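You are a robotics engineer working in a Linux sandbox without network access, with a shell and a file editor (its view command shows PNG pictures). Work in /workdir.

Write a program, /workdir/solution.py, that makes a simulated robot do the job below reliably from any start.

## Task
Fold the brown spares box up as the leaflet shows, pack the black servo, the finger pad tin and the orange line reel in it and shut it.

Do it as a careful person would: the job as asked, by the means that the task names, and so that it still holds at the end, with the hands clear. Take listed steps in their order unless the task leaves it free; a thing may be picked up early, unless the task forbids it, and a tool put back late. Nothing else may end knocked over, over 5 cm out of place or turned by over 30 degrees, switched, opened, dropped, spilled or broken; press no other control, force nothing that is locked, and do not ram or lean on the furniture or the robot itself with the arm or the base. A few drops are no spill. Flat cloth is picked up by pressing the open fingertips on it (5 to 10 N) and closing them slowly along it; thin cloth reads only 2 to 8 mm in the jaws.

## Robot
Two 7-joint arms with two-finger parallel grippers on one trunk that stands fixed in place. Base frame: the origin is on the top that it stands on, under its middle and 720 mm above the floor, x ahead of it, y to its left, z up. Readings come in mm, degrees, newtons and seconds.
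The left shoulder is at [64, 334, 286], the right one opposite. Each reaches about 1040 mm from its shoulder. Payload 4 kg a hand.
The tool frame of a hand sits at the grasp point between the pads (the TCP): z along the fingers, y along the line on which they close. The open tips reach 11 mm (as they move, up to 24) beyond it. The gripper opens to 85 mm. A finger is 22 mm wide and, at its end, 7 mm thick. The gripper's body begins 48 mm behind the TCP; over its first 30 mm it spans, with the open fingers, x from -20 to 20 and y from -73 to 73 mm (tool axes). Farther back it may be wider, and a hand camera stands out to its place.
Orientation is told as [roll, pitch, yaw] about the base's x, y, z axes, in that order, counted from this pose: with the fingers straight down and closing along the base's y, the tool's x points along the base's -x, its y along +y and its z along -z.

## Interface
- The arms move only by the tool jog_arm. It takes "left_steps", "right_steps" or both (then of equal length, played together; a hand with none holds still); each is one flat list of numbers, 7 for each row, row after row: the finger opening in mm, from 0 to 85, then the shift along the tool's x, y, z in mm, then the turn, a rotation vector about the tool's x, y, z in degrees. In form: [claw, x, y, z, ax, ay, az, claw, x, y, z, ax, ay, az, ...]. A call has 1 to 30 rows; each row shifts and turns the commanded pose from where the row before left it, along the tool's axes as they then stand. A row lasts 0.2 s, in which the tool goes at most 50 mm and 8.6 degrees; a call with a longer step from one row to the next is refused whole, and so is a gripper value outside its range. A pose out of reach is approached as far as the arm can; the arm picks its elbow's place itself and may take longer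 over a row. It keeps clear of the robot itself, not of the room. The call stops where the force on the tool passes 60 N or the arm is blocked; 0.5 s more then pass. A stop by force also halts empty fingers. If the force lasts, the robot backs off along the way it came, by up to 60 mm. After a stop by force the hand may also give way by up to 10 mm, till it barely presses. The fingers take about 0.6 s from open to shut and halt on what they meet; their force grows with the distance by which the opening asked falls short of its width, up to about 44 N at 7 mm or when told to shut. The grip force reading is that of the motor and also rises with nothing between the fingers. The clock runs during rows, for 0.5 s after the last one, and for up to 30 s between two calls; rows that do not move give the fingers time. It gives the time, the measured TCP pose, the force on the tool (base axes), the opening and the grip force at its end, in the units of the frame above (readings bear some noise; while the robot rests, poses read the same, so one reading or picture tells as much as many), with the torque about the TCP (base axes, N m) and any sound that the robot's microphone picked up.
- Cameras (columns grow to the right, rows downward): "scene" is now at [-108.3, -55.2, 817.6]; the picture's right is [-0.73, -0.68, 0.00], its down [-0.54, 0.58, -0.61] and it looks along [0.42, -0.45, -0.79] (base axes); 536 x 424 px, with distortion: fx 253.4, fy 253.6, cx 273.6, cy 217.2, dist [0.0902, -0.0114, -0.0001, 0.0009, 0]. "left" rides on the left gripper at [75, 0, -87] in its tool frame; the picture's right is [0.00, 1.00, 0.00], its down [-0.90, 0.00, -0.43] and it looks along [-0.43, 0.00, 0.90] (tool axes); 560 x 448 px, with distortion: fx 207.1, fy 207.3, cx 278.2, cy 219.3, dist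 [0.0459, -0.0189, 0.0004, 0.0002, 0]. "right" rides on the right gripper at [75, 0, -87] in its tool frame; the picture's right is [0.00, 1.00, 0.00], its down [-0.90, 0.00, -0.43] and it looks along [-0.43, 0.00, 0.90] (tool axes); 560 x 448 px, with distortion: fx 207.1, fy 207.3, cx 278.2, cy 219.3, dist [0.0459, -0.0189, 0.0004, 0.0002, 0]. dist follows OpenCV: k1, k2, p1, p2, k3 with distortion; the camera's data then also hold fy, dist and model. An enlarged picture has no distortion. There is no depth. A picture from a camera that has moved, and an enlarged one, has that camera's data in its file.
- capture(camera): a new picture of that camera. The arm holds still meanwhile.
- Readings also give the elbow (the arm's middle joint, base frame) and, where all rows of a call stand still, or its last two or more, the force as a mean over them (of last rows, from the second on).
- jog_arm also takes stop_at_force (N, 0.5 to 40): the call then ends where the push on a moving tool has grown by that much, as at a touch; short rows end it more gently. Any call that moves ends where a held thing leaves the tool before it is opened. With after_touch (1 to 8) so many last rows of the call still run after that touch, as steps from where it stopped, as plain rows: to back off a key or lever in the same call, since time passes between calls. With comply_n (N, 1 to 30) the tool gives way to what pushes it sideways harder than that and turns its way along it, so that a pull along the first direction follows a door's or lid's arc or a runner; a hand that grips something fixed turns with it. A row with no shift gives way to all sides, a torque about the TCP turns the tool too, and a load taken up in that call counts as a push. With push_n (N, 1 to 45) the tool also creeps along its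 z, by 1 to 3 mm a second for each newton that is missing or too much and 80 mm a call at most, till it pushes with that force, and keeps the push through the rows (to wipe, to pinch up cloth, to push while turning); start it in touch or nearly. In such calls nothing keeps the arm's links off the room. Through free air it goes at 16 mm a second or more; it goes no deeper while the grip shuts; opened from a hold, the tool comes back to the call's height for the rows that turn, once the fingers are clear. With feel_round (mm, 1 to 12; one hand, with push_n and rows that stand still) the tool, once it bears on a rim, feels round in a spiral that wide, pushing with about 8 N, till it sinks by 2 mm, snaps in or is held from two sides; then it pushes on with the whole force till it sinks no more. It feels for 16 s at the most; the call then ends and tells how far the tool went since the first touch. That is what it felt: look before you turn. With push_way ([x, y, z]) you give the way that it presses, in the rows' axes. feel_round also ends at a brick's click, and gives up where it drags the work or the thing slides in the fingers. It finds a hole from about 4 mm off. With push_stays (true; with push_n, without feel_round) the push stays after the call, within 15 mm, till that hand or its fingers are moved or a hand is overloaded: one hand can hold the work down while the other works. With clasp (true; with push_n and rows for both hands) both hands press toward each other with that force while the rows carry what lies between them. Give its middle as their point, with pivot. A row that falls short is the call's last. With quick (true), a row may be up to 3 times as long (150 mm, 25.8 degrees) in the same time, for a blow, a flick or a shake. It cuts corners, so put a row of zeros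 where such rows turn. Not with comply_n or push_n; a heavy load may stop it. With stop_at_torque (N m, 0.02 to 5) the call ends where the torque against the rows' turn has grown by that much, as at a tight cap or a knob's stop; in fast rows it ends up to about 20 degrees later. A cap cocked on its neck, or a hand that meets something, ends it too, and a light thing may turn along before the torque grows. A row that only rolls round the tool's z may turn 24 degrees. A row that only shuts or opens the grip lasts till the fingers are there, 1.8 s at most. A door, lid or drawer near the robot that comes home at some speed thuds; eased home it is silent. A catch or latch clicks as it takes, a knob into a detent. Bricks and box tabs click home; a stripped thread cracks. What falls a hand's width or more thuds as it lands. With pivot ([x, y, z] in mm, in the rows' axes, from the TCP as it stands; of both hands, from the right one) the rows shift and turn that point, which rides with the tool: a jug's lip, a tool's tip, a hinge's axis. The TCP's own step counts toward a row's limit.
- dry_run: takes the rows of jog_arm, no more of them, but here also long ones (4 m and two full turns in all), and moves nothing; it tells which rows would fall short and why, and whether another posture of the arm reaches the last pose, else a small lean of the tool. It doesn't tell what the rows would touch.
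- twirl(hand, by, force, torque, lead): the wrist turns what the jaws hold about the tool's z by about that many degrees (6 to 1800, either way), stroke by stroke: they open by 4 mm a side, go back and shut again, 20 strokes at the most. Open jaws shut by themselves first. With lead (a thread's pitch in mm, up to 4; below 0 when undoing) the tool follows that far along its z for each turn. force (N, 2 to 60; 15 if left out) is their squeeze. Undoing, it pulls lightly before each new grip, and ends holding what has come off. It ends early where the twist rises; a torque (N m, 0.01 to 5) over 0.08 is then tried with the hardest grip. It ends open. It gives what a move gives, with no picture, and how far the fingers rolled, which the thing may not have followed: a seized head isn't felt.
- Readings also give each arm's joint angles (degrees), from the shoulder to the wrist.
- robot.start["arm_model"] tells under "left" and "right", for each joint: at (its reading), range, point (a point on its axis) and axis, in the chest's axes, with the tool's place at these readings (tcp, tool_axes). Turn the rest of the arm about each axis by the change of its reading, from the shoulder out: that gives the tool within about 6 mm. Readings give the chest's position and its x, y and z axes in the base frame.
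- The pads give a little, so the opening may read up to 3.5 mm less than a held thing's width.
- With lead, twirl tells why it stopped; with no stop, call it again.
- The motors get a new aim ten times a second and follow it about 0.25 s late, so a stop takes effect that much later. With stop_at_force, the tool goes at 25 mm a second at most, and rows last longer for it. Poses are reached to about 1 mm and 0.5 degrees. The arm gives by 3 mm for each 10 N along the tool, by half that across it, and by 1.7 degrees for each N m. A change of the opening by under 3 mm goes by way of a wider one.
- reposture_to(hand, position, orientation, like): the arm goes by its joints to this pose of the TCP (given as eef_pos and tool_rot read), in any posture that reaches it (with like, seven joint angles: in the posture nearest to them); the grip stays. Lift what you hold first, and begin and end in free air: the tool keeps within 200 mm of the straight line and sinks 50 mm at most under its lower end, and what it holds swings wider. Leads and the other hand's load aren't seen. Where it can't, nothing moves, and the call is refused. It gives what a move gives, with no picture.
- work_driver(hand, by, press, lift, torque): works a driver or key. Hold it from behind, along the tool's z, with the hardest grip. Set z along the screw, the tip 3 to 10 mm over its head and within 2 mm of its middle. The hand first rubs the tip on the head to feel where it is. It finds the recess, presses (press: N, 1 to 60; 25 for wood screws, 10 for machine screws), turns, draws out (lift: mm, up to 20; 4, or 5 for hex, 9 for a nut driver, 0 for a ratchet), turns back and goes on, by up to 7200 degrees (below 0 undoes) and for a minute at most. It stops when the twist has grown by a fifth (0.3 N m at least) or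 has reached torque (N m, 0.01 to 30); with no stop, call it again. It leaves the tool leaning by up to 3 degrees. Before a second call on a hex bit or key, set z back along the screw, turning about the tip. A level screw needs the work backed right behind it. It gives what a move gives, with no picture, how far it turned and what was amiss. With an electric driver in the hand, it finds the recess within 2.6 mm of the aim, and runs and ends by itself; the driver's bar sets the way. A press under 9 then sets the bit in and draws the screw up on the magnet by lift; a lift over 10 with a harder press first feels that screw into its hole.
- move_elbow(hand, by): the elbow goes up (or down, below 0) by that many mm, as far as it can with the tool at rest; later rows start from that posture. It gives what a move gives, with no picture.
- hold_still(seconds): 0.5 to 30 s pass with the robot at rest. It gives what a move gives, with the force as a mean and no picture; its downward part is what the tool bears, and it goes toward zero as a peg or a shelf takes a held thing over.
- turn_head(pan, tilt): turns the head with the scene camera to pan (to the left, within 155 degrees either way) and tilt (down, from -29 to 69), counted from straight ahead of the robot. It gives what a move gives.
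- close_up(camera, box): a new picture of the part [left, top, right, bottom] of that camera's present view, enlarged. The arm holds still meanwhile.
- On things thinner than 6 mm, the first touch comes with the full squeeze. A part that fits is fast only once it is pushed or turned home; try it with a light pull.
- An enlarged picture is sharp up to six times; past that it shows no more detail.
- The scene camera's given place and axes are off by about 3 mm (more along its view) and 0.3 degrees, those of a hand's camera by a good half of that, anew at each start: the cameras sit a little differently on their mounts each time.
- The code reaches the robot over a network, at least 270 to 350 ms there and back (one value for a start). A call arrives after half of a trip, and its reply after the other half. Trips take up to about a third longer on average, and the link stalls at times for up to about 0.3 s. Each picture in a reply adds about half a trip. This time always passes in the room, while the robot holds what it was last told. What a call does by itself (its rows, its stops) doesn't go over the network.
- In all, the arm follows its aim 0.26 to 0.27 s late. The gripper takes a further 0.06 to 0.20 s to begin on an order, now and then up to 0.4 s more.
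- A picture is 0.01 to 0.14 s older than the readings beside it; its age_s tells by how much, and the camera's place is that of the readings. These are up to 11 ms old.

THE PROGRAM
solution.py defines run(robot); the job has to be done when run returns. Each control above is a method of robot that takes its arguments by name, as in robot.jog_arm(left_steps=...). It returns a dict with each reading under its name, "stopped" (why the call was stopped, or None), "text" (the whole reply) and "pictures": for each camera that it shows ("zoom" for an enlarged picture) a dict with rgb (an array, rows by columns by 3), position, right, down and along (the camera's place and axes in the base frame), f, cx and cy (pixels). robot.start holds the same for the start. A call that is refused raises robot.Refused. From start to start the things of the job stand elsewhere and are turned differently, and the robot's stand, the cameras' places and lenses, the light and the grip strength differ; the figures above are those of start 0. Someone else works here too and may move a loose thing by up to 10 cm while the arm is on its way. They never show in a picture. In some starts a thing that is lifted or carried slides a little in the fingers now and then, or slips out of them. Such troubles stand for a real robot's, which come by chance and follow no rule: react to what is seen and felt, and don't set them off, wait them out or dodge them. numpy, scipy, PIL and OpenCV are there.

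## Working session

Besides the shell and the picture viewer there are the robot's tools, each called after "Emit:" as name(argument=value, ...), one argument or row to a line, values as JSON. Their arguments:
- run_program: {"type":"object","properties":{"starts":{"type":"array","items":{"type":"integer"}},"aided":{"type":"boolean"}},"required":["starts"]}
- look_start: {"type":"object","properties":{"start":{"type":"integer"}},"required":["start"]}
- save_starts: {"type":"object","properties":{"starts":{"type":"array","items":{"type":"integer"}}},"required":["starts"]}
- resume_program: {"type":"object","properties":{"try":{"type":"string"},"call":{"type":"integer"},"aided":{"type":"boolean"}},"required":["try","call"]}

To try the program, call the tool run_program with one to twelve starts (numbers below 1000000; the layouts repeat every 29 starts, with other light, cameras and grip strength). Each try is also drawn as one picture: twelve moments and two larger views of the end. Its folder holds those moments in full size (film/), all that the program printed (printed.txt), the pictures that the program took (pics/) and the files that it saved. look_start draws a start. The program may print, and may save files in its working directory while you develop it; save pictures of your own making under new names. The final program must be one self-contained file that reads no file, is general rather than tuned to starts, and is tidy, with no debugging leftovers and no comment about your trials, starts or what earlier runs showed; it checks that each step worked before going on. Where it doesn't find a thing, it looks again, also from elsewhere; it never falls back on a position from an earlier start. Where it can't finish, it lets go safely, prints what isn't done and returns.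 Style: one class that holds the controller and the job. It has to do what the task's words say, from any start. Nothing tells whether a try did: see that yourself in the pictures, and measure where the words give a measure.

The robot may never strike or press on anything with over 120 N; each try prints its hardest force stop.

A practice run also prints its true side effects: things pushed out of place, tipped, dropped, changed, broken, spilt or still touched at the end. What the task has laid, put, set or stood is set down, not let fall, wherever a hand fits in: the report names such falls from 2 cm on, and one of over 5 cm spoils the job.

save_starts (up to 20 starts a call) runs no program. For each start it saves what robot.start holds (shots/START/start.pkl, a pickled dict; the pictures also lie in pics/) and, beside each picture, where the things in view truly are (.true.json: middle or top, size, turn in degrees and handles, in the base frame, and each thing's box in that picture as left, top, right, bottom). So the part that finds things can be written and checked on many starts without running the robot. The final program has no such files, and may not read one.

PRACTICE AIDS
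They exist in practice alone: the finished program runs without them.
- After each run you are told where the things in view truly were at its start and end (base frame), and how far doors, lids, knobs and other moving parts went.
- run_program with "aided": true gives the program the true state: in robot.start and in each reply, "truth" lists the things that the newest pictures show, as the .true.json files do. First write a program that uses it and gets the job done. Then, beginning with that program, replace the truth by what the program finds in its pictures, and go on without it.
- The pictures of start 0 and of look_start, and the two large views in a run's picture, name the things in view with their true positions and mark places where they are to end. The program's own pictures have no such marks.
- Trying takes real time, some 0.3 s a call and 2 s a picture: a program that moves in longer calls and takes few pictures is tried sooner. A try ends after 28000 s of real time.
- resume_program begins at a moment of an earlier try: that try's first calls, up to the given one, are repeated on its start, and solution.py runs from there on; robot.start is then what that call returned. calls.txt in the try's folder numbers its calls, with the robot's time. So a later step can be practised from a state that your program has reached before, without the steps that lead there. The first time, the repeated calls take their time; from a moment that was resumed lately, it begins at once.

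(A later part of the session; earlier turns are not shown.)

```bash
cd /workdir; cat src/h_fold.py src/i_job.py
```

```text
    # ------------------------------------------------------------------ folding

    def posed(self, p, R, step=45.0):
        """The aim for a tool pose that is given in the box frame."""
        return Aim(self.place[0] + self.place[1] @ p, self.place[1] @ R, 0.0, step)

    def take_up(self, name):
        """Chooses how to do a step here, brings both hands over it and looks where the box now is.

        Gives the pushing hand, the holding hand, and the push and the hold in the box frame.
        """
        step = self.step_for(name, self.done)
        for _ in range(3):
            score, hand, i, j = self.rate_step(step, self.place, 0.0)
            if score < 0:
                raise Setback(f"the hands cannot both reach the {name}")
            push, hold = ({key: value[k] for key, value in ways.items() if np.ndim(value)}
                          for ways, k in ((step["push"], i), (step["hold"], j)))
            goals = {hand: (push["p"][0], push["R"][0]), OTHER[hand]: (hold["p"][0] + HOVER * Z, hold["R"][0])}
            self.bring({h: self.posed(*pose) for h, pose in goals.items()})
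            self.find_box(HANDS)
            if all(np.linalg.norm(self.posed(*pose).p - self.aim[h].p) < 14 for h, pose in goals.items()):
                self.expect(name)
                return hand, OTHER[hand], push, hold
        raise Setback("the box did not stay where it was seen")

    def expect(self, name):
        """Sets the guesses for the next look: the step has worked, has got part of the way, or has done nothing."""
        now, before, after = self.guesses[0], self.angles_after(self.done), self.angles_after(self.done + [name])
        changed = {panel: (before.get(panel, 0), angle) for panel, angle in after.items() if before.get(panel) != angle}
        worked, partly = ({**now, **{panel: a + share * (b - a) for panel, (a, b) in changed.items()}} for share in (1, .52))
        self.guesses = [worked, *(self.outcomes(name, worked) or [partly]), now]

    @staticmethod
    def outcomes(name, angles):
        panels, others = OUTCOMES.get(name, ((), ()))
        return [{**angles, **dict(zip(panels, other))} for other in others]

    def feel_edge(self, hand, held, edge, R, out, squeeze, room=9):
        """Sets the fingertips on the table and pushes them against the card.

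        Gives how far its edge is from where it was thought, and how much farther than reckoned the hand has to aim for a force.
        """
        holder, found, slack = OTHER[hand], np.zeros(3), 0.0

        def at(r, force, step):
            return self.loaded(hand, Aim(edge + found + (r - slack) * out, R), force, step)

        self.must_move({holder: self.press(holder, held, 38), hand: [Aim(edge + (room + 2) * out + 8 * Z, R, 0, 25), at(room, 6 * Z, 4)]})
        for _ in range(3):
            if self.force(hand)[2] > 3:
                break
            found[2] -= 2
            self.must_move({hand: [at(room, 6 * Z, 4)]})
        self.note("down", hand, holder)
        level = self.pose(hand)[0][2] - edge[2]
        brace = self.bear(holder, 38 * Z - .6 * squeeze * out)
        way = [at(0, 5 * Z + out, 4)]
        for _ in range(4):
            self.must_move({hand: way + [at(0, 4 * Z + squeeze * out, 3)], holder: [self.aim[holder]] * (3 * len(way)) + [brace]})
            self.note("push", hand, holder)
            p, force, way = self.pose(hand)[0], self.force(hand), []
            found += dot(p - edge - found, out) * out
            slack = np.clip(dot(p - self.aim[hand].p - self.give(hand) @ force, out), 0, 6)
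            if dot(force, out) > .55 * squeeze:
                return vec(*found[:2], level), slack
        raise Setback("the card's edge was not felt")

    def pry(self, hand, held, crease, R, out, depth, angle, squeeze):
        """Lifts a flap by friction on its edge; gives its crease as it was felt."""
        found, slack = self.feel_edge(hand, held, crease + depth * out, R, out, squeeze)
        crease, way = crease + found, []
        for a in np.radians(np.arange(0, angle + 1, 3)):
            radial, across = np.cos(a) * out + np.sin(a) * Z, np.sin(a) * out - np.cos(a) * Z
            way.append(self.loaded(hand, Aim(crease + (depth - slack) * radial, R), squeeze * radial + min(24 * a, 5) * across, 45))
        self.must_move({hand: way})
        self.note("pried", hand, OTHER[hand])
        return crease

    def fold_flap(self, name):
        """Pries a side, a wing or the flap up, gets behind its edge and pushes it right over, as it springs half back."""
        hand, holder, push, hold = self.take_up(name)
        most, dwell = next(value for key, value in OVERBEND.items() if name.endswith(key))
        held, depth = self.posed(hold["p"][0], hold["R"][0]), push["depth"]
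        out = self.place[1] @ vec(*PANELS[name][2], 0)
        spot, R = self.posed(push["spot"], push["R"][0])[:2]
        crease = self.pry(hand, held, spot + self.tip_offset(R, out), R, out, depth, 36, 18)

        def at(r, z, force=0 * Z, speed=45):
            return self.loaded(hand, Aim(crease + r * out + z * Z, R), force, speed)

        way = [at(depth + 6, .55 * depth, speed=8), at(depth + 6, 3, speed=12), at(depth - 2, 2, 12 * out, 4)]
        for a in np.radians(np.arange(20, 91, 7)):
            way.append(at(depth * np.cos(a), 2 + min(depth * (np.sin(a) - .26), depth - 17), max(12 - 5 * a, 6) * out))
        self.must_move({hand: way, holder: [self.bear(holder, 38 * Z - 5 * out)]})
        self.note("upright", hand, holder)
        way, radius = [], depth - 12
        for a in np.radians(np.linspace(100, most - 3, 6)):
            force = np.interp(a, np.radians((132, 150)), (6, 20)) if "side" in name else 6
            way.append(at(radius * np.cos(a) + 1.5 * np.sin(a), radius * np.sin(a) + 1.5 - 1.5 * np.cos(a),
                          force * (np.sin(a) * out - np.cos(a) * Z), 8))
        for _ in range(4):
            self.must_move({hand: way})
            corner = self.pose(hand)[0] - crease - 1.5 * Z
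            reached = np.degrees(np.arctan2(corner[2], dot(corner, out))) % 360 + 2.3
            self.note(f"over {reached:.1f}", hand, holder)
            if reached > most - 2 or self.force(hand)[2] > 38:
                break
            way = [self.shifted(hand, -min(1.1 * (most - reached), 6) * Z, 4)]
        if dwell:
            self.must_move({hand: [self.aim[hand]] * dwell})
        self.lift_off(hand, holder)

    def sweep_ear(self, name):
        """Sweeps an ear right round, comes back, and nudges its side upright again."""
        hand, holder, push, hold = self.take_up(name)
        way = [self.posed(*pose) for pose in zip(push["path"], push["turns"])]
        self.must_move({holder: self.press(holder, self.posed(hold["p"][0], hold["R"][0]), 30),
                        hand: [way[0]._replace(step=15)] + way[1:] + way[-1:] * 10})
        self.note("swept", hand, holder)
        wall, out = self.posed(push["p"][-1], push["R"][-1], 20), np.sign(PANELS[name][1][0]) * self.place[1][:, 0]
        self.must_move({hand: way[-2:5:-1] + way[4:0:-3] + [wall._replace(p=wall.p + 20 * out), self.loaded(hand, wall, 6 * out, 6)]})
        self.note("nudged", hand, holder)
        self.must_move({hand: [wall._replace(p=wall.p + 16 * out, step=10)]})
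        self.lift_off(hand, holder)

    def roll_front(self, name):
        """Rolls the front strip over the ears, or raises it again if it has sprung back, and locks it."""
        hand, holder, push, hold = self.take_up(name)
        held, out = self.posed(hold["p"][0], hold["R"][0]), -self.place[1][:, 1]
        spot, R = self.posed(push["spot"], push["R"][0])[:2]
        middle = spot + self.tip_offset(R, out)

        def along(marks, speed):
            return [self.loaded(hand, Aim(middle - y * out + z * Z, R), f * out + g * Z, speed) for y, z, f, g in marks]

        if self.angles.get(name, 0) + self.angles.get("wall top", 0) < 20:
            middle = self.pry(hand, held, middle + 149 * out, R, out, 50.2, 38, 14) - 149 * out
            self.must_move({hand: along(ROLL_START, 6), holder: [self.bear(holder, 38 * Z - 5 * out)]})
            self.note("lifted", hand, holder)
        else:
            self.must_move({holder: self.press(holder, held, 38)})
        way = along(ROLL_AGAIN if self.rolled else ROLL_OVER, 6)
        self.must_move({hand: [way[0]._replace(step=12)] + way[1:6]})
        self.note("upright", hand, holder)
        self.must_move({hand: way[6:]})
        self.note("rolled", hand, holder)
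        self.pinch_front(hand, middle - self.tip_offset(R, out), self.place[1] @ push["R"][-1])
        self.lift_off(hand, holder)

    def pinch_front(self, hand, middle, R):
        """Turns the hand across the wall, comes down astride it, pinches the inner wall home and presses the tabs into their slots.

        The tabs jam on the floor unless the pinch is rocked, so that the inner finger draws them up.
        """
        holder, (along, back, _) = OTHER[hand], self.place[1].T

        def astride(y, z, width, force, step=6, rock=0.0):
            tips = middle + self.tip_offset(R) + y * back + z * Z + TIP[2] * R[:, 2]
            rocked = turn(along, rock) @ R
            return self.loaded(hand, Aim(tips - finger_reach(width) * rocked[:, 2], rocked, width), force * Z, step)

        self.must_move({hand: [astride(*mark) for mark in OVER_WALL]})
        self.note("opened", hand, holder)
        for mark in ASTRIDE:
            self.slip_to(hand, astride(*mark))
        self.note("astride", hand)
        self.must_move({holder: [self.bear(holder, 3 * Z)._replace(step=8)]})
        self.pinching, self.rolled = hand, True
        self.slip_to(hand, astride(-92, 5, 24, 0, 45))
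        self.slip_to(hand, self.aim[hand]._replace(width=0.0))
        self.note(f"pinched {self.reply[hand + '_gripper_width']}", hand)
        for _ in range(3):
            for rock in (6.0, -3.0):
                self.slip_to(hand, astride(-93, 5, 0, 0, 45, rock))
                self.note(f"rocked {self.reply[hand + '_gripper_width']}", hand)
            if self.reply[hand + "_gripper_width"] < WALL + 1:
                break
        wall = dot(self.pose(hand)[0] + TIP[2] * self.pose(hand)[1][:, 2] - middle, back)
        self.slip_to(hand, astride(wall, 7, 44, 0))
        self.note("let go", hand)
        self.pinching = None
        self.slip_to(hand, astride(wall, 104, 44, 0, 15))
        self.must_move({hand: [astride(wall, 104, 0, 0)] * 3})
        self.move({hand: [astride(wall, 50, 0, 0, 5)]}, stop_at_force=5)
        if self.pose(hand)[0][2] < astride(wall, 58, 0, 0).p[2]:
            self.must_move({hand: [astride(wall, 52, 0, 32, 3)]})
        self.note("top", hand)

    def crease_back(self, name):
        """Raises the lid by a wing and holds it up for a while, so that it will bend at the foot of the back wall."""
        hand, holder, push, hold = self.take_up(name)
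        way = [self.posed(*pose, 16) for pose in zip(push["path"], push["turns"])]
        self.must_move({holder: self.press(holder, self.posed(hold["p"][0], hold["R"][0]), 28),
                        hand: [way[0]._replace(p=way[0].p + 60 * Z, width=36)] * 2 + [way[0]._replace(width=36)]})
        self.pinch(hand)
        self.must_move({hand: way[1:7] + way[6:7] * 10})
        self.note("raised", hand)
        self.must_move({hand: way[7:]})
        self.pinch(hand, 30)
        self.note("let go", hand)
        self.lift_off(hand, holder)

    def shut_lid(self, name):
        """One hand brings the lid over from behind and clamps it; the other bends the flap in behind the front wall."""
        hand, holder, push, hold = self.take_up(name)
        back = self.place[1][:, 1]
        behind, clamp = ([self.posed(*pose, 16) for pose in zip(push[part], push[part + " turns"])] for part in ("behind", "clamp"))
        stop, guide = (self.posed(hold["p"][k], hold["R"][k], 20) for k in (0, -1))

        def off(aim, shift, step=20):
            return aim._replace(p=aim.p + shift, step=step)

        def tuck(away, step=5):
            return self.loaded(holder, off(guide, -away * back), -2 * back, step)

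        self.must_move({hand: [aim._replace(step=40) for aim in behind[:2]],
                        holder: [off(stop, 35 * Z - 20 * back), off(stop, -20 * back), off(stop, 0 * Z, 5)]})
        self.note("behind", hand, holder)
        for way in (behind[2:8], behind[8:]) if self.angles["lid"] < 25 else (behind[-1:],):
            self.must_move({hand: way})
            self.note("raise", hand, holder)
        self.must_move({hand: [self.loaded(hand, clamp[0], force * Z) for force in (6, 28)]})
        self.note("clamp", hand, holder)
        self.guesses = [guess for guess in self.guesses if guess["lid"] > 25]
        self.must_move({holder: [self.loaded(holder, stop, -7 * back, 2)]})
        self.note("feel", holder)
        felt = np.clip(dot(self.pose(holder)[0] - stop.p, back), -5, 5)
        guide = off(guide, felt * back)
        self.must_move({holder: [off(stop, -35 * back), off(guide, -50 * back, 30), tuck(20, 10)]})
        self.note("tuck 20", holder)
        self.must_move({holder: [tuck(0, 4)]})
        self.note("tuck 0", holder)
        top, tucked = off(guide, 22 * back - 3 * Z), dot(self.force(holder), back) > -10
        if tucked:
            self.must_move({hand: [self.loaded(hand, aim, 28 * Z) for aim in clamp[1:] for _ in range(2)],
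                            holder: [tuck(0)] * 3 + [tuck(9, 1.5), tuck(25)]})
            self.note("lower", hand, holder)
            p, R = self.pose(hand)
            tucked = p[2] + TIP[2] * R[2, 2] < 53.7
        self.must_move({holder: [off(guide, -45 * back), off(guide, -45 * back + 60 * Z)]})
        if tucked:
            self.must_move({holder: [off(top, 60 * Z)]})
            self.move({holder: [off(top, 10 * Z, 5)]}, stop_at_force=3.5)
            self.note("felt", hand, holder)
            tucked = self.pose(holder)[0][2] < top.p[2] + 15
        if tucked:
            self.must_move({holder: [self.loaded(holder, top, 12 * Z)] * 10})
            self.note("press", hand, holder)
        self.lift_off(hand, holder)
        if not tucked:
            self.guesses.append(self.guesses.pop(0))
            raise Setback("the flap did not go in behind the front wall")

    def stays(self, name):
        """Whether a step's panel was last seen folded."""
        angle = self.angles.get(name, 0) + self.angles.get("back wall", 0) * (name == "lid")
        return angle >= next(least for key, least in LEAST_ANGLE.items() if name.endswith(key))

    def fold(self, name):
        """Does a step, and looks whether the card stays as it should; in doubt, and at the shut lid, also from higher up."""
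        moves = {"front wall": self.roll_front, "back wall": self.crease_back, "lid": self.shut_lid}
        moves.get(name, self.sweep_ear if "ear" in name else self.fold_flap)(name)
        before, guesses = self.as_slide(self.place), list(self.guesses)
        views = self.find_box(HANDS)
        if "ear" in name and self.angles[name] > 0:
            dragged = int(self.travel(before, self.as_slide(self.place)) > 22)
            self.guesses, self.angles[name] = [guesses[dragged]], guesses[dragged][name]
        if name == "lid" or not self.stays(name) and "ear" not in name:
            self.withdraw()
            self.face(self.place[0])
            self.guesses = guesses
            self.find_box(("scene", *HANDS), views)
        self.note("done " + name)
        if not self.stays(name):
            if name == "back wall":
                self.done = [step for step in self.done if step not in BACK_EARS]
                self.steps, self.scores = {}, {}
            raise Setback(f"the {name} did not stay folded")
        if name == "front wall" and self.clicks < 2:
            self.clicks += 1
            raise Setback("the tabs were not heard to click home")
        self.done.append(name)
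        if name == "back wall":
            self.guesses = [guess for guess in self.guesses if guess.get(name, 0) > 0]
        elif "front wall" not in self.done or "ear" not in name:
            self.guesses = [self.angles_after(self.done)]
            self.angles = {**self.guesses[0], name: self.angles[name]}

    # ------------------------------------------------------------------ the job

    def limber_up(self):
        """Lifts the hands over the leaflet's height, unwinds the wrists and takes the elbows away from the back wall."""
        ways = {}
        for hand, sign in zip(HANDS, (-1, 1)):
            (p, R, *_), shoulder, elbow = self.aim[hand], self.shoulder[hand], vec(*self.reply[hand + "_elbow"])
            p, roll = vec(*p[:2], max(p[2], LEAFLET[3] + 80)), sign * self.reply[hand + "_joint angles"][6]
            away = -np.sign(np.cross(elbow - shoulder, (*self.table[1, :2], 0))[2])
            swing = turn(Z, away * np.clip((PEGS + 70 - self.table_gaps(elbow)[1]) / 5, 0, 10))
            ways[hand] = [Aim(p, R), Aim(shoulder + swing @ (p - shoulder), swing @ turn(Z, np.clip(roll, -90, 90) - roll) @ R)]
        self.move(ways)
        for _ in range(2):
            self.raise_elbows()

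    def survey(self):
        """Finds the table, the leaflet, the blank and the things."""
        if self.table is None:
            views = [self.view(picture) for picture in self.robot.start["pictures"].values()]
            self.find_table(views)
            self.limber_up()
            views += self.look("scene")
        else:
            views = self.look(*HANDS)
            for side in (-300, 300):
                self.face(vec(350, side, 0))
                views += self.look("scene")
        self.find_table(views)
        self.find_leaflet(views)
        views = [self.crop(view) for view in views]
        _, q, _, agreed = self.fit_box(views, self.search_box(views), {}, 4, 1)
        if agreed < .8:
            raise Setback("the blank was not seen")
        self.place = self.from_slide(q)
        self.seek_items(views)

    def work(self):
        """Does all that is left to do."""
        if self.place is None:
            self.survey()
        else:
            if self.bumped:
                self.face(self.leaflet[0])
                self.find_leaflet([self.view(self.call("capture", camera="scene")["pictures"]["scene"])])
                self.bumped, self.plan, self.scores = False, None, {}
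            self.face(self.place[0])
            self.find_box(("scene", *HANDS))
            if len(self.items) < len(ITEMS):
                views = self.look(*HANDS)
                self.review(views)
                self.seek_items(views + self.look("scene"))
        self.plan = self.plan or self.plan_work(self.as_slide(self.place), self.done, len(self.scores) + 20000)
        if self.plan is None:
            raise Setback("no place was found where both hands reach the card")
        packing = next((k for k, (_, names) in enumerate(self.plan) if "back wall" in names), 0)
        for k, (path, names) in enumerate(self.plan):
            names = [name for name in names if name not in self.done]
            if names:
                self.slide_to(path[-1], names, [later for later, _ in self.plan[k + 1:packing + 1]])
            for name in names:
                if name == "back wall":
                    self.pack()
                self.fold(name)

    def let_go(self):
        """Puts back what is carried, opens a pinch and lifts the hands that are low, the higher one first."""
        if self.carrying:
            self.attempt(lambda: self.carry_to(self.carrying[2]))
        if self.carrying:
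            self.attempt(lambda: self.set_down(self.carrying[2].p[2]))
        if self.pinching:
            self.pinch(self.pinching, 30)
        low = sorted((hand for hand in HANDS if self.pose(hand)[0][2] < 95), key=lambda hand: -self.pose(hand)[0][2])
        if low:
            self.lift_off(*low)

    def withdraw(self):
        """Takes both hands away from the box."""
        for hand in HANDS:
            self.bring({hand: self.aside(hand, self.aim[OTHER[hand]], Aim(self.place[0] + 60 * Z, DOWN))})

    def attempt(self, action):
        """Carries out an action; gives what went wrong, or None."""
        try:
            action()
        except (Setback, self.robot.Refused) as error:
            self.note(f"setback: {error}")
            self.plan = self.plan if isinstance(error, Lost) else None
            return str(error)

    def run(self):
        for _ in range(24):
            trouble = self.attempt(self.work)
            self.attempt(self.let_go)
            if not trouble:
                break
        if self.place is not None:
            self.attempt(self.withdraw)
        if trouble:
            left = [name for names in STAGES for name in names if name not in self.done]
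            loose = [name for name in ITEMS if name not in self.packed]
            print(f"Not finished, as {trouble}. Not folded: {', '.join(left) or 'nothing'}. Not packed: {', '.join(loose) or 'nothing'}.")
        else:
            print("The box is folded, packed and shut.")
```

```bash
cd /workdir; cat src/e_move.py src/f_carry.py
```

```text
    # ------------------------------------------------------------------ moving

    def call(self, name, **arguments):
        reply = getattr(self.robot, name)(**arguments)
        self.reply = reply if "left_eef_pos" in reply else self.reply
        self.clicks += str(reply.get("heard")).count("click")
        self.bumped |= "passed its limit" in str(reply.get("stopped"))
        return reply

    def pose(self, hand):
        turned = Rotation.from_euler("xyz", self.reply[hand + "_tool_rot"], degrees=True).as_matrix()
        return vec(*self.reply[hand + "_eef_pos"]), turned @ DOWN

    def force(self, hand):
        return vec(*self.reply[hand + "_wrist_force"])

    def settle(self, *hands):
        """After a move that was cut short, takes the measured poses as the aims."""
        for hand in hands:
            self.aim[hand] = Aim(*self.pose(hand), self.aim[hand].width)

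    def chain(self, hand, angles):
        """The TCP, the tool's axes, the joints' places and the Jacobian at these joint angles."""
        model = self.arm_model[hand]
        R, shift, points, axes = np.eye(3), self.chest, [], []
        for angle, at, point, axis in zip(angles, model["at"], np.array(model["point"]), np.array(model["axis"])):
            points.append(R @ point + shift)
            axes.append(R @ unit(axis))
            R = R @ turn(axis, angle - at)
            shift = points[-1] - R @ point
        p = R @ model["tcp"] + shift
        return p, R @ np.transpose(model["tool_axes"]), np.array(points), np.r_[np.cross(axes, p - points).T, np.transpose(axes)]

    def give(self, hand):
        """The matrix that tells how far a hand yields, where it now is, to a force on it."""
        _, R, _, J = self.chain(hand, self.reply[hand + "_joint angles"])
        return 1e-6 * J[:3] @ J[:3].T + .16 * np.eye(3) + .12 * np.outer(R[:, 2], R[:, 2])

    def shifted(self, hand, shift, step=45):
        aim = self.aim[hand]
        return aim._replace(p=aim.p + shift, step=step)

    def rows(self, hand, way):
        """The rows that lead a hand through these aims, each with the aim that it reaches."""
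        p, R = self.aim[hand][:2]
        rows = []
        for aim in way:
            twist = Rotation.from_matrix(R.T @ aim.R).as_rotvec()
            n = int(np.ceil(max(1, np.linalg.norm(aim.p - p) / aim.step, np.degrees(np.linalg.norm(twist)) / 8.4)))
            shift, part = (aim.p - p) / n, Rotation.from_rotvec(twist / n).as_matrix()
            for _ in range(n):
                row = [aim.width, *(shift @ R), *np.degrees(twist / n)]
                p, R = p + shift, R @ part
                rows.append((row, Aim(p, R, aim.width)))
        return rows

    def move(self, ways, **options):
        """Leads the hands through their lists of aims, together; tells whether they got through."""
        rows = {hand: self.rows(hand, way) for hand, way in ways.items()}
        count = max(map(len, rows.values()))
        for part in rows.values():
            last = part[-1][1]
            part += [([last.width] + [0] * 6, last)] * (count - len(part))
        for first in range(0, count, 30):
            parts = {hand: part[first:first + 30] for hand, part in rows.items()}
            self.call("jog_arm", **options,
                      **{hand + "_steps": [float(x) for row, _ in part for x in row] for hand, part in parts.items()})
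            self.aim.update({hand: part[-1][1] for hand, part in parts.items()})
            if self.reply["stopped"]:
                self.settle(*HANDS)
                return False
            for hand in filter(self.fell_short, rows):
                self.bar(hand, self.aim[hand])
                self.settle(*rows)
                return False
        return True

    def bar(self, hand, aim):
        """Keeps later plans away from an aim that a hand could not get to."""
        self.barred.append((hand, aim.p - WRIST_TO_TCP * aim.R[:, 2]))
        self.scores.clear()

    def fell_short(self, hand):
        """Whether the last call could not bring a hand to its aim."""
        told = any(key.startswith(hand + " hand out of reach") and "short by" in str(value) for key, value in self.reply.items())
        return told or np.linalg.norm(self.pose(hand)[0] - self.aim[hand].p) > 12 + 2 * np.linalg.norm(self.force(hand))

    def must_move(self, ways):
        if not self.move(ways):
            raise Setback(f"a move ended early ({self.reply['stopped'] or 'out of reach'})")

    def slip_to(self, hand, aim):
        """Goes on to an aim also where the robot halts because the card has slid between the fingers."""
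        for _ in range(3):
            if self.move({hand: [aim]}) or "held thing" not in str(self.reply["stopped"]):
                break
        if self.reply["stopped"]:
            raise Setback(f"a move ended early ({self.reply['stopped']})")

    def polar(self, hand, aim):
        """A pose as bearing, distance and height of the wrist from the shoulder, heading and lean."""
        span = aim.p - WRIST_TO_TCP * aim.R[:, 2] - self.shoulder[hand]
        bearing = np.degrees(np.arctan2(span[1], span[0]))
        local = turn(Z, -bearing) @ aim.R
        lean = -unit(local[:2, 2]) * np.degrees(np.arccos(np.clip(-local[2, 2], -1, 1)))
        heading, roll = -heading_of(self.tool_turn(0.0, lean).T @ local), self.posture(hand, aim.p, aim.R)[2]
        return vec(bearing, np.hypot(*span[:2]), span[2], roll + wrap(heading - roll), *lean)

    def from_polar(self, hand, q):
        flat = q.reshape(-1, 6)
        about = turn(Z, flat[:, 0])
        R = about @ self.tool_turn(flat[:, 3], flat[:, 4:])
        p = self.shoulder[hand] + about[..., 0] * flat[:, 1:2] + flat[:, 2:3] * Z + WRIST_TO_TCP * R[..., 2]
        return p.reshape(*q.shape[:-1], 3), R.reshape(*q.shape[:-1], 3, 3)

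    def air_gaps(self, hand, p, R, width, *others):
        """The clearances of an arm in free air, one for each kind of obstacle, with the other arm at these aims.

        What is carried also keeps away from the table's open edge.
        """
        balls, ease = self.arm_shape(hand, p, R, width)
        gaps = [ease + 10, *self.room_gaps(hand, balls), balls[..., :4, 2].min(-1) - 40]
        if self.carrying and self.carrying[0] == hand:
            gaps.append(np.maximum(self.table_gaps(p)[..., 3] / 8 + 10, 9))
        if self.angles:
            gaps.append(self.card_gap((balls[..., :14, :] - self.place[0]) @ self.place[1], self.angles))
        gaps += [self.ball_gap(balls, self.arm_shape(OTHER[hand], *other[:3])[0]) - 8 for other in others]
        return np.stack(gaps, -1)

    def arms_apart(self, hand, aim, other):
        return self.ball_gap(self.arm_shape(hand, *aim[:3])[0], self.arm_shape(OTHER[hand], *other[:3])[0])

    def route(self, hand, start, goal, other):
        """Aims that lead a hand through free air to its goal, or None."""
        a, b = self.polar(hand, start), self.polar(hand, goal)
        width = max(start.width, goal.width)
        ends = [self.air_gaps(hand, *aim[:2], width, other) for aim in (start, goal)]
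        if ends[1].min() < -12 or self.arms_apart(hand, goal, other) < 2:
            return None
        t = np.linspace(0, 1, 25)
        rise = 5 * (np.abs(b - a) / (6, 45, 45, 8, 8, 8)).max() * t[:, None]
        need = np.minimum(np.minimum(ends[0] + rise, ends[1] + rise[::-1]) - 3, np.minimum(ends[0].min() + rise, ends[1].min() + rise[::-1]).clip(9, 22))
        bumps = np.stack([np.interp(t, (0, .25, .75, 1), weights) for weights in ((0, 1, 0, 0), (0, 0, 1, 0))], 1)
        line, rng = a + t[:, None] * (b - a), np.random.default_rng(2)
        bend, best = np.zeros((1, 2, 6)), None
        for spread in (1, .6, 3, 1.5, .6, .3, 0):
            q = line + bumps @ bend
            lack = np.maximum(need - self.air_gaps(hand, *self.from_polar(hand, q), width, other), 0).max((1, 2))
            cost = lack + (np.abs(np.diff(q, axis=1)) / (6, 45, 45, 8, 8, 8)).max(2).sum(1) / 3
            k = np.argmin(cost)
            best = (lack[k], q[k], bend[k])
            if lack[k] < 1:
                break
            noise = rng.normal(size=(120, 1, 6)) + .6 * rng.normal(size=(120, 2, 6))
            noise[0] = 0
            bend = bend[k] + spread * noise * (14, 60, 60, 25, 10, 10) * rng.uniform(.3, 1, (120, 1, 1))
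        if best[0] > 14:
            return None
        q = best[1]
        effort = np.r_[0, np.cumsum(1e-6 + self.efforts(*self.from_polar(hand, q)))]
        marks = np.linspace(0, effort[-1], int(effort[-1]) + 2)[1:]
        p, R = self.from_polar(hand, np.stack([np.interp(marks, effort, column) for column in q.T], 1))
        return [Aim(*pose, goal.width, 49) for pose in zip(p, R)]

    @staticmethod
    def efforts(p, R):
        """How many rows the stretches between these poses take."""
        angles = np.degrees(Rotation.from_matrix(np.swapaxes(R[:-1], 1, 2) @ R[1:]).magnitude())
        return np.maximum(np.linalg.norm(np.diff(p, axis=0), axis=1) / 44, angles / 7.8)

    def aside(self, hand, *others):
        """A pose out of the way for a hand, on its own side, with the other arm at these aims."""
        q = np.array(list(itertools.product(np.arange(-96, 97, 12), (320, 400, 480), (170, 260, 330),
                                            (-70, 0, 70), [0], [0])), float)
        p, R = self.from_polar(hand, q)
        gap = self.air_gaps(hand, p, R, self.aim[hand].width, *others).min(-1)
        far = (np.abs(q - self.polar(hand, self.aim[hand])) / (6, 45, 45, 8, 8, 8)).max(1)
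        apart = np.min([np.linalg.norm((p - other.p)[:, :2], axis=1) for other in others], 0)
        across = np.maximum(250 - p[:, 1] * np.sign(self.shoulder[hand][1]), 0)
        k = np.argmin(far / 2 + across / 12 - np.minimum(gap, 40) - np.minimum(apart, 350) / 12)
        return Aim(p[k], R[k], self.aim[hand].width)

    def plans(self, goals):
        """Orders of single moves that may bring the hands to their goals, the shortest first."""
        for order in itertools.permutations(goals):
            if len(order) == 2 or self.arms_apart(order[0], goals[order[0]], self.aim[OTHER[order[0]]]) > 70:
                yield [(hand, goals[hand]) for hand in order]
        for order in itertools.permutations(goals):
            hand, other = order[0], OTHER[order[0]]
            yield [(other, self.aside(other, self.aim[hand], goals[hand]))] + [(h, goals[h]) for h in order]
        for order in itertools.permutations(goals):
            hand, other = order[0], OTHER[order[0]]
            away = self.aside(other, goals[hand])
            yield [(hand, self.aside(hand, self.aim[other], away)), (other, away)] + [(h, goals[h]) for h in order]

    def bring(self, goals):
        """Brings one hand or both through free air to these aims; a hand that is in the way goes aside."""
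        for plan in self.plans(goals):
            aims, legs = dict(self.aim), []
            for hand, goal in plan:
                way = self.route(hand, aims[hand], goal, aims[OTHER[hand]])
                if way is None:
                    break
                aims[hand] = goal
                legs += [{hand: part} for part in self.portions(way)]
            else:
                for leg in legs:
                    self.must_move(leg)
                    self.raise_elbows()
                return
        for hand, goal in goals.items():
            self.bar(hand, goal)
        raise Setback("no free way for the arms")

    @staticmethod
    def portions(way, most=14):
        count = -(-len(way) // most)
        return [way[k * len(way) // count:(k + 1) * len(way) // count] for k in range(count)]

    def raise_elbows(self):
        """Puts an elbow that has drifted sideways back on top, where the clearances count on it."""
        for hand in HANDS:
            off = self.posture(hand, *self.pose(hand))[1] - self.reply[hand + "_elbow"]
            if np.linalg.norm(off) > 80:
                self.call("move_elbow", hand=hand, by=float(off[2] + 30))

    def loaded(self, hand, aim, force, step=5):
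        """The aim at which a hand that stands at this aim's pose bears that force; a stretched arm gets less."""
        beyond = self.give(hand) @ force
        return aim._replace(p=aim.p - beyond * min(1, MOST_GIVE / (np.linalg.norm(beyond) + 1e-9)), step=step)

    def bear(self, hand, force):
        """The aim at which a hand that presses on the card comes to bear that force, or as much of it as its arm can."""
        give, p = self.give(hand), self.pose(hand)[0]
        beyond = p - self.aim[hand].p - give @ self.force(hand) + np.outer(np.linspace(1, .4, 25), give @ force)
        return self.aim[hand]._replace(p=p - beyond[np.argmax(np.linalg.norm(beyond, axis=1) < MOST_GIVE)], step=3)

    def press(self, hand, held, force):
        """The aims that bring a hand down on the card with that force."""
        return [held._replace(p=held.p + 6 * Z, step=30), self.loaded(hand, held, force * Z, 6)]

    def lift_off(self, *hands):
        """Lifts these hands straight up and clear, one after the other."""
        ways, wait = {}, 0
        for hand in hands:
            p = self.pose(hand)[0]
            ways[hand] = [self.aim[hand]] * wait + [self.aim[hand]._replace(p=vec(*p[:2], z), step=step)
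                                                    for z, step in ((p[2] + 10, 14), (max(100, p[2] + 55), 25))]
            wait = len(self.rows(hand, ways[hand]))
        self.must_move(ways)

    def pinch(self, hand, width=0.0):
        """Shuts the fingers on the card where they stand, or opens them that wide."""
        self.pinching = None if width else hand
        self.must_move({hand: [self.aim[hand]._replace(width=width)]})

    # ------------------------------------------------------------------ carrying the things

    def grip_poses(self, name, centres, headings, lean):
        """Tool poses that hold a thing which stands at these places, and their clearances by hand."""
        R = turn(Z, headings + 180.0) @ turn(Y, lean) @ DOWN
        tilt = np.radians(abs(lean))
        p = centres + (5 + 9 * np.cos(tilt) + 11 * np.sin(tilt)) * Z - 12 * R[..., 2]
        width = ITEMS[name][0]
        balls = self.hand_balls(p, R, width)
        near = self.card_gap((balls - self.place[0]) @ self.place[1], self.angles)
        for other, (centre, _) in self.items.items():
            if other != name:
                away = np.linalg.norm((balls[:, :2] - centre)[..., :2], axis=-1).min(1)
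                near = np.minimum(near, away - ITEMS[other][1] - 13)
        gaps = {}
        for hand in HANDS:
            shape, ease = self.arm_shape(hand, p[:, None] + np.outer((0, 75), Z), R[:, None], width)
            gaps[hand] = np.minimum(np.minimum(ease, self.room_gap(hand, shape)).min(1), 2 * near + 8)
        return p, R, gaps

    def plan_carry(self, name, spots, costs):
        """The best hand to take a thing and set it on one of these spots, with both poses and where it ends; or None."""
        centre, yaw = self.items[name]
        headings = yaw + np.arange(0, 360, 90 if name == SERVO else 20)
        crosswise = np.sin(np.radians(headings - yaw)) ** 2 * (name == SERVO)
        centres = centre - 5 * np.outer(crosswise, turn(Z, yaw)[:, 1])
        spot, heading = np.array(list(itertools.product(range(len(spots)), np.arange(0, 360, 30 if len(spots) > 1 else 10)))).T
        best = (0.0, None)
        for lean in (0.0, 14.0, -14.0, 28.0, -28.0, 42.0, -42.0):
            p, R, take = self.grip_poses(name, centres, headings, lean)
            q, Q, leave = self.grip_poses(name, spots[spot], heading, lean)
            for hand in HANDS:
                there = (np.linalg.norm(p + 75 * Z - self.aim[hand].p, axis=1) < 60) & (self.twists(R, self.aim[hand].R) < 12)
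                takes = np.minimum(take[hand], 30) + 12 * there * (take[hand] > 5) - 15 * crosswise - 99 * (take[hand] <= 0)
                i = np.argmax(takes)
                swing = np.abs(wrap(heading - headings[i])) / 60
                x, y, _ = (spots[spot] - self.shoulder[hand]).T
                across = np.maximum(np.degrees(np.arctan2(-y * np.sign(self.shoulder[hand][1]), x)) - 55, 0)
                worths = np.minimum(leave[hand], 30) + takes[i] - costs[spot] - swing - across - (lean / 8) ** 2 + 200
                j = np.argmax(worths * (leave[hand] > 0))
                if min(take[hand][i], leave[hand][j]) > 0 and worths[j] > best[0]:
                    best = (worths[j], (hand, Aim(p[i], R[i]), Aim(q[j], Q[j]), (spots[spot[j]], yaw + heading[j] - headings[i])))
        return best[1]

    @staticmethod
    def twists(R, other):
        """The angles between tool axes."""
        return np.degrees(np.arccos(np.clip(((R * other).sum((-1, -2)) - 1) / 2, -1, 1)))

    def carry(self, name, spots, costs):
        """Takes a thing and sets it on the best of these spots; tells whether a hand reaches both."""
        hand, steady = None, 0
        for _ in range(6):
            plan = self.plan_carry(name, spots, costs)
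            if plan is None:
                return False
            take, leave, end = plan[1:]
            above = Aim(take.p + 75 * Z, take.R, ITEMS[name][0])
            if hand == plan[0] and np.linalg.norm(above.p - self.aim[hand].p) < 30 and self.twists(above.R, self.aim[hand].R) < 25:
                break
            hand = plan[0]
            self.bring({hand: above})
            if steady == 2:
                break
            views, before = self.look(hand), self.items[name][0]
            if self.find_item(name, views):
                steady = (steady + 1) * (np.linalg.norm(self.items[name][0] - before) < 6)
            else:
                del self.items[name]
                self.seek_items(views + self.look("scene"))
                hand, steady = None, 0
        else:
            raise Setback(f"the {name} did not stay where it was seen")
        self.must_move({hand: [above, above._replace(p=take.p + 26 * Z, step=25)]})
        self.move({hand: [take._replace(width=above.width, step=5)]}, stop_at_force=5)
        if self.pose(hand)[0][2] > take.p[2] + 4:
            raise Lost(f"the fingers did not get round the {name}")
        self.carrying = hand, name, take
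        del self.items[name]
        self.must_move({hand: [take]})
        self.check_grip()
        self.move({hand: [self.shifted(hand, 75 * Z, 25)]})
        self.carry_to(leave)
        self.set_down(leave.p[2])
        self.items[name], views = end, self.look(hand)
        if not self.find_item(name, views):
            del self.items[name]
            raise Lost(f"the {name} was not seen where it was set down")
        self.review(views)
        return True

    def check_grip(self):
        """Makes sure that what is carried is still in the hand; else notes where it was lost."""
        hand, name, _ = self.carrying
        if self.reply[hand + "_gripper_width"] < 8 or "held thing" in str(self.reply["stopped"]):
            self.carrying, self.fallen[name] = None, self.pose(hand)[0]
            raise Lost(f"the {name} is not in the hand")

    def carry_to(self, aim):
        self.check_grip()
        try:
            self.bring({self.carrying[0]: aim._replace(p=aim.p + 75 * Z)})
        finally:
            self.check_grip()

    def set_down(self, height):
        """Lowers what is carried till it is felt to stand, with the TCP about at that height, and lets go."""
        hand, name, _ = self.carrying
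        self.move({hand: [self.shifted(hand, (height + 22 - self.aim[hand].p[2]) * Z, 25)]})
        self.check_grip()
        self.move({hand: [self.shifted(hand, -30 * Z, 2.5)]}, stop_at_force=4)
        self.note("set down", hand)
        self.carrying = None
        if name in self.fallen:
            self.fallen[name] = self.aim[hand].p
        self.slip_to(hand, self.aim[hand]._replace(width=ITEMS[name][0]))
        self.lift_off(hand)

    def room_for(self, points, paths):
        """How far points on the table are from where the flat blank goes on these slide paths."""
        origin, axes = self.from_slide(np.concatenate(paths))
        local = np.einsum("kij,nki->nkj", axes, points[:, None] - origin)[..., :2]
        return np.linalg.norm(local - np.clip(local, (-141, -200), (141, 371)), axis=-1).min(1)

    def park(self, name, paths):
        """Sets a thing on a free spot of the table, off these slide paths."""
        spots = self.table_grid(0.0, 30.0).reshape(-1, 3)
        spots = spots[(self.table_gaps(spots).min(-1) > 55) & (self.leaflet_gap(spots) > 80) & (self.trunk_gap(spots) > 70)]
        for other, (centre, _) in self.items.items():
            spots = spots[np.linalg.norm(spots - centre, axis=1) > (105 if other != name else 0)]
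        room = self.room_for(spots, paths)
        far = np.linalg.norm(spots - paths[-1][-1] * (1, 1, 0), axis=1) + np.linalg.norm(spots - self.items[name][0], axis=1) / 2
        costs = np.maximum(110 - room, 0) / 3 + np.maximum(130 - self.table_gaps(spots)[:, 3], 0) / 6 + far / 40
        order = [k for k in np.argsort(costs) if room[k] > 78][:240:3]
        if not order or not self.carry(name, spots[order], costs[order]):
            raise Setback(f"no free spot was found for the {name}")

    def clear_way(self, paths, later):
        """Takes the loose things off these slide paths and, where it can, off the later ones too."""
        for name in ITEMS:
            if not self.is_inside(name) and self.room_for(self.items[name][0][None], paths)[0] < 64:
                for count in range(len(later), -1, -1):
                    try:
                        self.park(name, paths + later[:count])
                        break
                    except Setback as error:
                        if self.carrying or isinstance(error, Lost) or name not in self.items or not count:
                            raise

    def is_inside(self, name):
        return "front wall" in self.done and np.abs((self.items[name][0] - self.place[0]) @ self.place[1]).max() < 80

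    def spot_for(self, name):
        return self.place[0] + self.place[1] @ PACKED[name]

    def review(self, views):
        """Looks whether the packed things still lie on their spots."""
        for name in list(self.packed):
            if self.spot_item(name, views) and np.linalg.norm(self.items[name][0] - self.spot_for(name)) > 22:
                self.packed.remove(name)

    def pack(self):
        """Sets the things in the box. One that no hand can bring there at once is first set down nearer;
        one that has fallen in is taken up again and set down, unless no hand fits round it."""
        for _ in range(9):
            name = next((name for name in ITEMS if name not in self.packed), None)
            if name is None:
                return
            carried = self.carry(name, self.spot_for(name)[None], np.zeros(1))
            if self.is_inside(name):
                self.packed.add(name)
            elif not carried:
                self.park(name, [self.as_slide(self.place)[None]])
        raise Setback("the things did not stay in the box")
```

```bash
cd /workdir; cat src/g_place.py; cat dev/replay.py; ls runs/068_start54 | head -20; cat dev/final.sh; cat /tmp/allfake.sh; cat /tmp/mont.py
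```

```text
    # ------------------------------------------------------------------ choosing where to work

    def step_for(self, name, done):
        """The ways to do a step, with all the card standing that may stand by then."""
        key = name, bool(done)
        if key not in self.steps:
            stage = next(k for k, names in enumerate(STAGES) if name in names)
            angles = self.angles_after([other for names in STAGES[:stage + 1] for other in names if other != name and done])
            build = {"front wall": self.front_step, "back wall": self.back_step, "lid": self.lid_step}
            self.steps[key] = build[name](angles) if name in build else (self.ear_step if "ear" in name else self.flap_step)(name, angles)
        return self.steps[key]

    @staticmethod
    def angles_after(done):
        """The angles at which the panels stand after these steps."""
        angles = {}
        for name in done:
            angles.update(FOLDED[name])
        return angles

    @staticmethod
    def next_steps(done):
        """The steps of which any may come next."""
        return next(([name for name in names if name not in done] for names in STAGES if set(names) - set(done)), [])

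    def score_at(self, name, q, done):
        """How well a step can be done at a slide place; below zero it cannot."""
        key = (name, bool(done), *q.round(1))
        if key not in self.scores:
            before, after = (self.rim(self.angles_after(steps), 60) for steps in (done, done + [name] * (name != "lid")))
            rising = after[:, 2] > 5
            free = self.blank_gap(q, np.r_[before[rising] + 20 * Z, after[rising]]) > 8
            self.scores[key] = self.rate_step(self.step_for(name, done), self.from_slide(q), 0.0)[0] if free else -99.0
        return self.scores[key]

    def steps_at(self, q, done, enough):
        """The steps that can be done in a row at a slide place, and the least of their scores."""
        names, least = [], 35.0
        while True:
            name = next((n for n in self.next_steps(done + names) if self.score_at(n, q, done + names) >= enough), None)
            if name is None:
                return names, least
            least = min(least, self.score_at(name, q, done + names))
            names.append(name)

    def candidates(self, now, done):
        """Slide places near both arms where the blank is clear of the room, the nearer ones likelier first.

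        While all is flat the blank can only be shifted, not turned.
        """
        rng = np.random.default_rng(4)
        q = rng.uniform((40, -620, -180), (620, 480, 180), (40000 if done else 4000, 3))
        q[:, 2] = q[:, 2] if done else now[2]
        q = q[np.maximum(*(np.linalg.norm(q[:, :2] - s[:2], axis=1) for s in self.shoulder.values())) < 880]
        luck, rim = rng.uniform(.4, 1, len(q)), self.rim(self.angles_after(done), 60)
        for part in (rim[::13], rim[::4], rim):
            free = self.blank_gap(q, part) > 20
            q, luck = q[free], luck[free]
        return q[np.argsort(self.travel(now, q) * luck)]

    @staticmethod
    def travel(a, b):
        """How far the blank's ends go between two slide places."""
        return np.hypot(np.linalg.norm((b - a)[..., :2], axis=-1), 3 * wrap((b - a)[..., 2]))

    def good_places(self, now, done, waiting):
        """Tries slide places from a list till enough are rated, and varies the best; gives them with their steps, the best first."""
        found, rng, rim = [], np.random.default_rng(5), self.rim(self.angles_after(done), 60)

        def consider(q):
            for enough in (8.0, 1.0):
                names, least = self.steps_at(q, done, enough)
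                if names:
                    travel = self.travel(now, q)
                    worth = 12 * len(names) + min(least, 20) - 40 * (least < 8) + min(self.blank_gap(q, rim), 40) / 5
                    found.append((worth - travel / 30 - 10 * (travel > 0), q, names))
                    found.sort(key=lambda entry: -entry[0])
                    return

        begun = len(self.scores)
        for q in waiting:
            consider(q)
            if found and len(self.scores) - begun > (450 if found[0][0] > 10 else 1200):
                break
        for _ in range(40 if found else 0):
            q = found[rng.integers(min(3, len(found)))][1] + rng.normal(size=3) * (18, 18, 6 * bool(done))
            if self.blank_gap(q, rim) > 20:
                consider(q)
        return [entry[1:] for entry in found[:8] + found[8::6]]

    def places(self, now, done):
        """Up to three choices, far apart, of where to do the next steps: the slide path to that place, and those steps."""
        offered = []

        def is_new(q):
            return len(offered) < 3 and all(self.travel(q, other) > 250 for other in offered)

        waiting = filter(is_new, [now, *self.candidates(now, done)])
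        for _ in range(3):
            for q, names in self.good_places(now, done, waiting):
                if is_new(q):
                    path, lack = self.slide_path(now, q, done)
                    if lack < 8 and self.can_slide(path, done):
                        offered.append(q)
                        yield path, names

    def plan_work(self, now, done, effort):
        """The slide paths and the steps at the end of each, for all that is left to do; None if there is no way."""
        if not self.next_steps(done):
            return []
        for path, names in self.places(now, done):
            rest = self.plan_work(path[-1], done + names, effort)
            if rest is not None:
                return [(path, names)] + rest
            if len(self.scores) > effort:
                break
        return None
"""offline replay of looks: L(path), setup(entry,start) -> job with .views; overlay(j,views,[(q,angles,colour)])"""
import os; os.environ['OMP_NUM_THREADS']=os.environ['OPENBLAS_NUM_THREADS']='1'
import sys; sys.path.insert(0,'/workdir/dev')
from off import *
SH=lambda n: ''.join(w[0] for w in n.split()).upper() if ' ' in n else n
def L(p):
    f=open(p,'rb'); o=[]
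    while 1:
        try:o.append(pickle.load(f))
        except EOFError: return o
def looks(run): return L(glob.glob(f'/workdir/runs/{run}')[0]+'/looks.pkl')
_base={}
def setup(e,s):
    n,kind,shots,state,args,T,tp=e
    if s%29 not in _base: _base[s%29]=pickle.load(open(f'/workdir/shots/{s%29}/start.pkl','rb'))
    j=BoxJob(types.SimpleNamespace(start=_base[s%29])); j.__dict__.update({k:v for k,v in state.items() if k not in('radii',)}); j.aim={h:Aim(*x) for h,x in j.aim.items()}
    j.views=[]; j.pics=[]
    for p,r in shots:
        j.reply=r; p={**p,'rgb':cv2.imdecode(p['rgb'],1)}; j.pics.append(p); j.views.append(j.crop(j.view(p)))
    j.T,j.tp=T,tp; j.true={k:v['now'] for k,v in T.items() if 'now' in v and k in PANELS}
    return j
def overlay(j,models,mask=False):
    out=[]
    for p,v in zip(j.pics,j.views):
        lens=np.array([(p['f'],0,p['cx']),(0,p.get('fy',p['f']),p['cy']),(0,0,1)])
        im=cv2.undistort(p['rgb'],lens,vec(*p.get('dist',(0,)*5)))[...,::-1].copy()
        if mask: im=(im*.45+np.stack([60*(v['card']==0),110*(v['card']<0),140*(v['card']>0)],-1)).astype(np.uint8)
        for q,angles,col in models:
            for name,(R,t) in j.panel_frames(angles).items():
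                o=np.array([(x,y,1.5) for x,y in PANELS[name][3]]); o=np.concatenate([np.linspace(a,b,8) for a,b in zip(o,np.roll(o,-1,0))])
                u,w,d=j.project(v,j.placed([o@R.T+t-85*Y],q)[0]); ok=d>10
                if ok.sum()>1: cv2.polylines(im,[(16*np.c_[u,w][ok]).astype(np.int32)],False,col,1,cv2.LINE_AA,4)
        out.append(cv2.resize(im,(560,448)))
    return np.hstack(out)
calls.txt
film
film.png
pics
printed.txt
solution.py
#!/bin/bash
# tidy build -> solution.py
cd /workdir; (cat src/*.py | grep -v '^ *self\.note(' ; printf '\n\ndef run(robot):\n    BoxJob(robot).run()\n') > solution.py; python -m py_compile solution.py; grep -c . solution.py
cd /workdir
SOL=/tmp/sol_fake.py python dev/fake.py "$1" > /tmp/f1.txt 2>&1 &
SOL=/tmp/sol_fake.py python dev/fake.py "$2" > /tmp/f2.txt 2>&1
wait; cat /tmp/f1.txt /tmp/f2.txt | cut -c1-200
import sys,cv2,numpy as np
run=sys.argv[1]; names=sys.argv[2:]
ims=[]
for n in names:
    im=cv2.imread(f'/workdir/runs/{run}/pics/{n}.png'); im=cv2.resize(im,(520,416)); cv2.putText(im,n,(5,18),0,.6,(0,255,255),2); ims.append(im)
while len(ims)%3: ims.append(0*ims[0])
cv2.imwrite('/tmp/m.png',np.vstack([np.hstack(ims[i:i+3]) for i in range(0,len(ims),3)]))
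```

```bash
cd /workdir; cp -r src old/src_069; cat dev/off.py; for s in 49 54 50; do ls runs/068_start$s/pics | grep png | tail -8 | tr '\n' ' '; echo; tail -12 runs/068_start$s/calls.txt | cut -c1-150; done; cat runs/068_start54/pics/$(ls runs/068_start54/pics | grep json | tail -1) | cut -c1-600
```

```text
import sys,pickle,json,time,types
sys.path.insert(0,'/workdir/dev')
import glob
src=''.join(open(f).read() for f in sorted(glob.glob('/workdir/src/*.py')))
exec(src)
from maps import truth
np.set_printoptions(precision=1,suppress=True,linewidth=200)
def job(s):
    j=BoxJob(types.SimpleNamespace(start=pickle.load(open(f'/workdir/shots/{s}/start.pkl','rb'))))
    j.T=T=truth(s); j.V={c:j.view(p) for c,p in j.robot.start["pictures"].items()}; j.find_table(list(j.V.values()))
    t=T['leaflet']; j.leaflet=(vec(*t['centre'][:2],0),turn(Z,t['yaw']))
    t=T['brown spares box']; j.place=(vec(*t['centre'][:2],0),turn(Z,t['yaw']))
    return j
688_left.png 692_left.png 693_right.png 706_left.png 707_right.png 715_scene.png 716_left.png 717_right.png 
655 1852.0 s capture
656 1863.8 s jog_arm
657 1865.7 s move_elbow
658 1868.9 s jog_arm
659 1870.4 s move_elbow
660 1873.1 s jog_arm
661 1874.4 s turn_head
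662 1874.8 s capture
663 1875.3 s capture
664 1875.9 s capture
665 1891.9 s jog_arm
666 1893.1 s jog_arm
393_left.png 395_right.png 409_left.png 410_right.png 417_scene.png 418_left.png 419_right.png 421_scene.png 
367 912.8 s jog_arm
368 914.3 s move_elbow
369 917.8 s jog_arm
370 919.5 s move_elbow
371 921.0 s turn_head
372 921.4 s capture
373 922.0 s capture
374 922.6 s capture
375 934.6 s turn_head
376 934.9 s capture
377 953.3 s jog_arm
378 954.5 s jog_arm
366_right.png 381_left.png 382_right.png 384_scene.png 390_scene.png 391_left.png 392_right.png 394_scene.png 
340 806.8 s jog_arm
341 808.5 s move_elbow
342 812.0 s jog_arm
343 814.0 s jog_arm
344 815.4 s turn_head
345 815.6 s capture
346 816.2 s capture
347 816.8 s capture
348 835.0 s turn_head
349 835.3 s capture
350 859.4 s jog_arm
351 860.5 s jog_arm
{"position": [-95.9, 2.8, 807.0], "right": [0.0447, -0.999, 0.0], "down": [-0.8828, -0.0395, -0.4681], "along": [0.4676, 0.0209, -0.8837], "f": 248.9, "cx": 273.6, "cy": 217.2, "fy": 249.0, "dist": [0.0902, -0.0114, -0.0001, 0.0009, 0], "model": "radial", "age_s": 0.054}
```

```bash
cd /workdir; python /tmp/mont.py 068_start54 409_left 410_right 417_scene 418_left 419_right 421_scene; cp /tmp/m.png /tmp/m1.png; python /tmp/mont.py 068_start49 706_left 707_right 715_scene 716_left 717_right; cp /tmp/m.png /tmp/m2.png; python /tmp/mont.py 068_start50 381_left 382_right 390_scene 391_left 392_right 394_scene; cp /tmp/m.png /tmp/m3.png
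```

```text
(no output)
```

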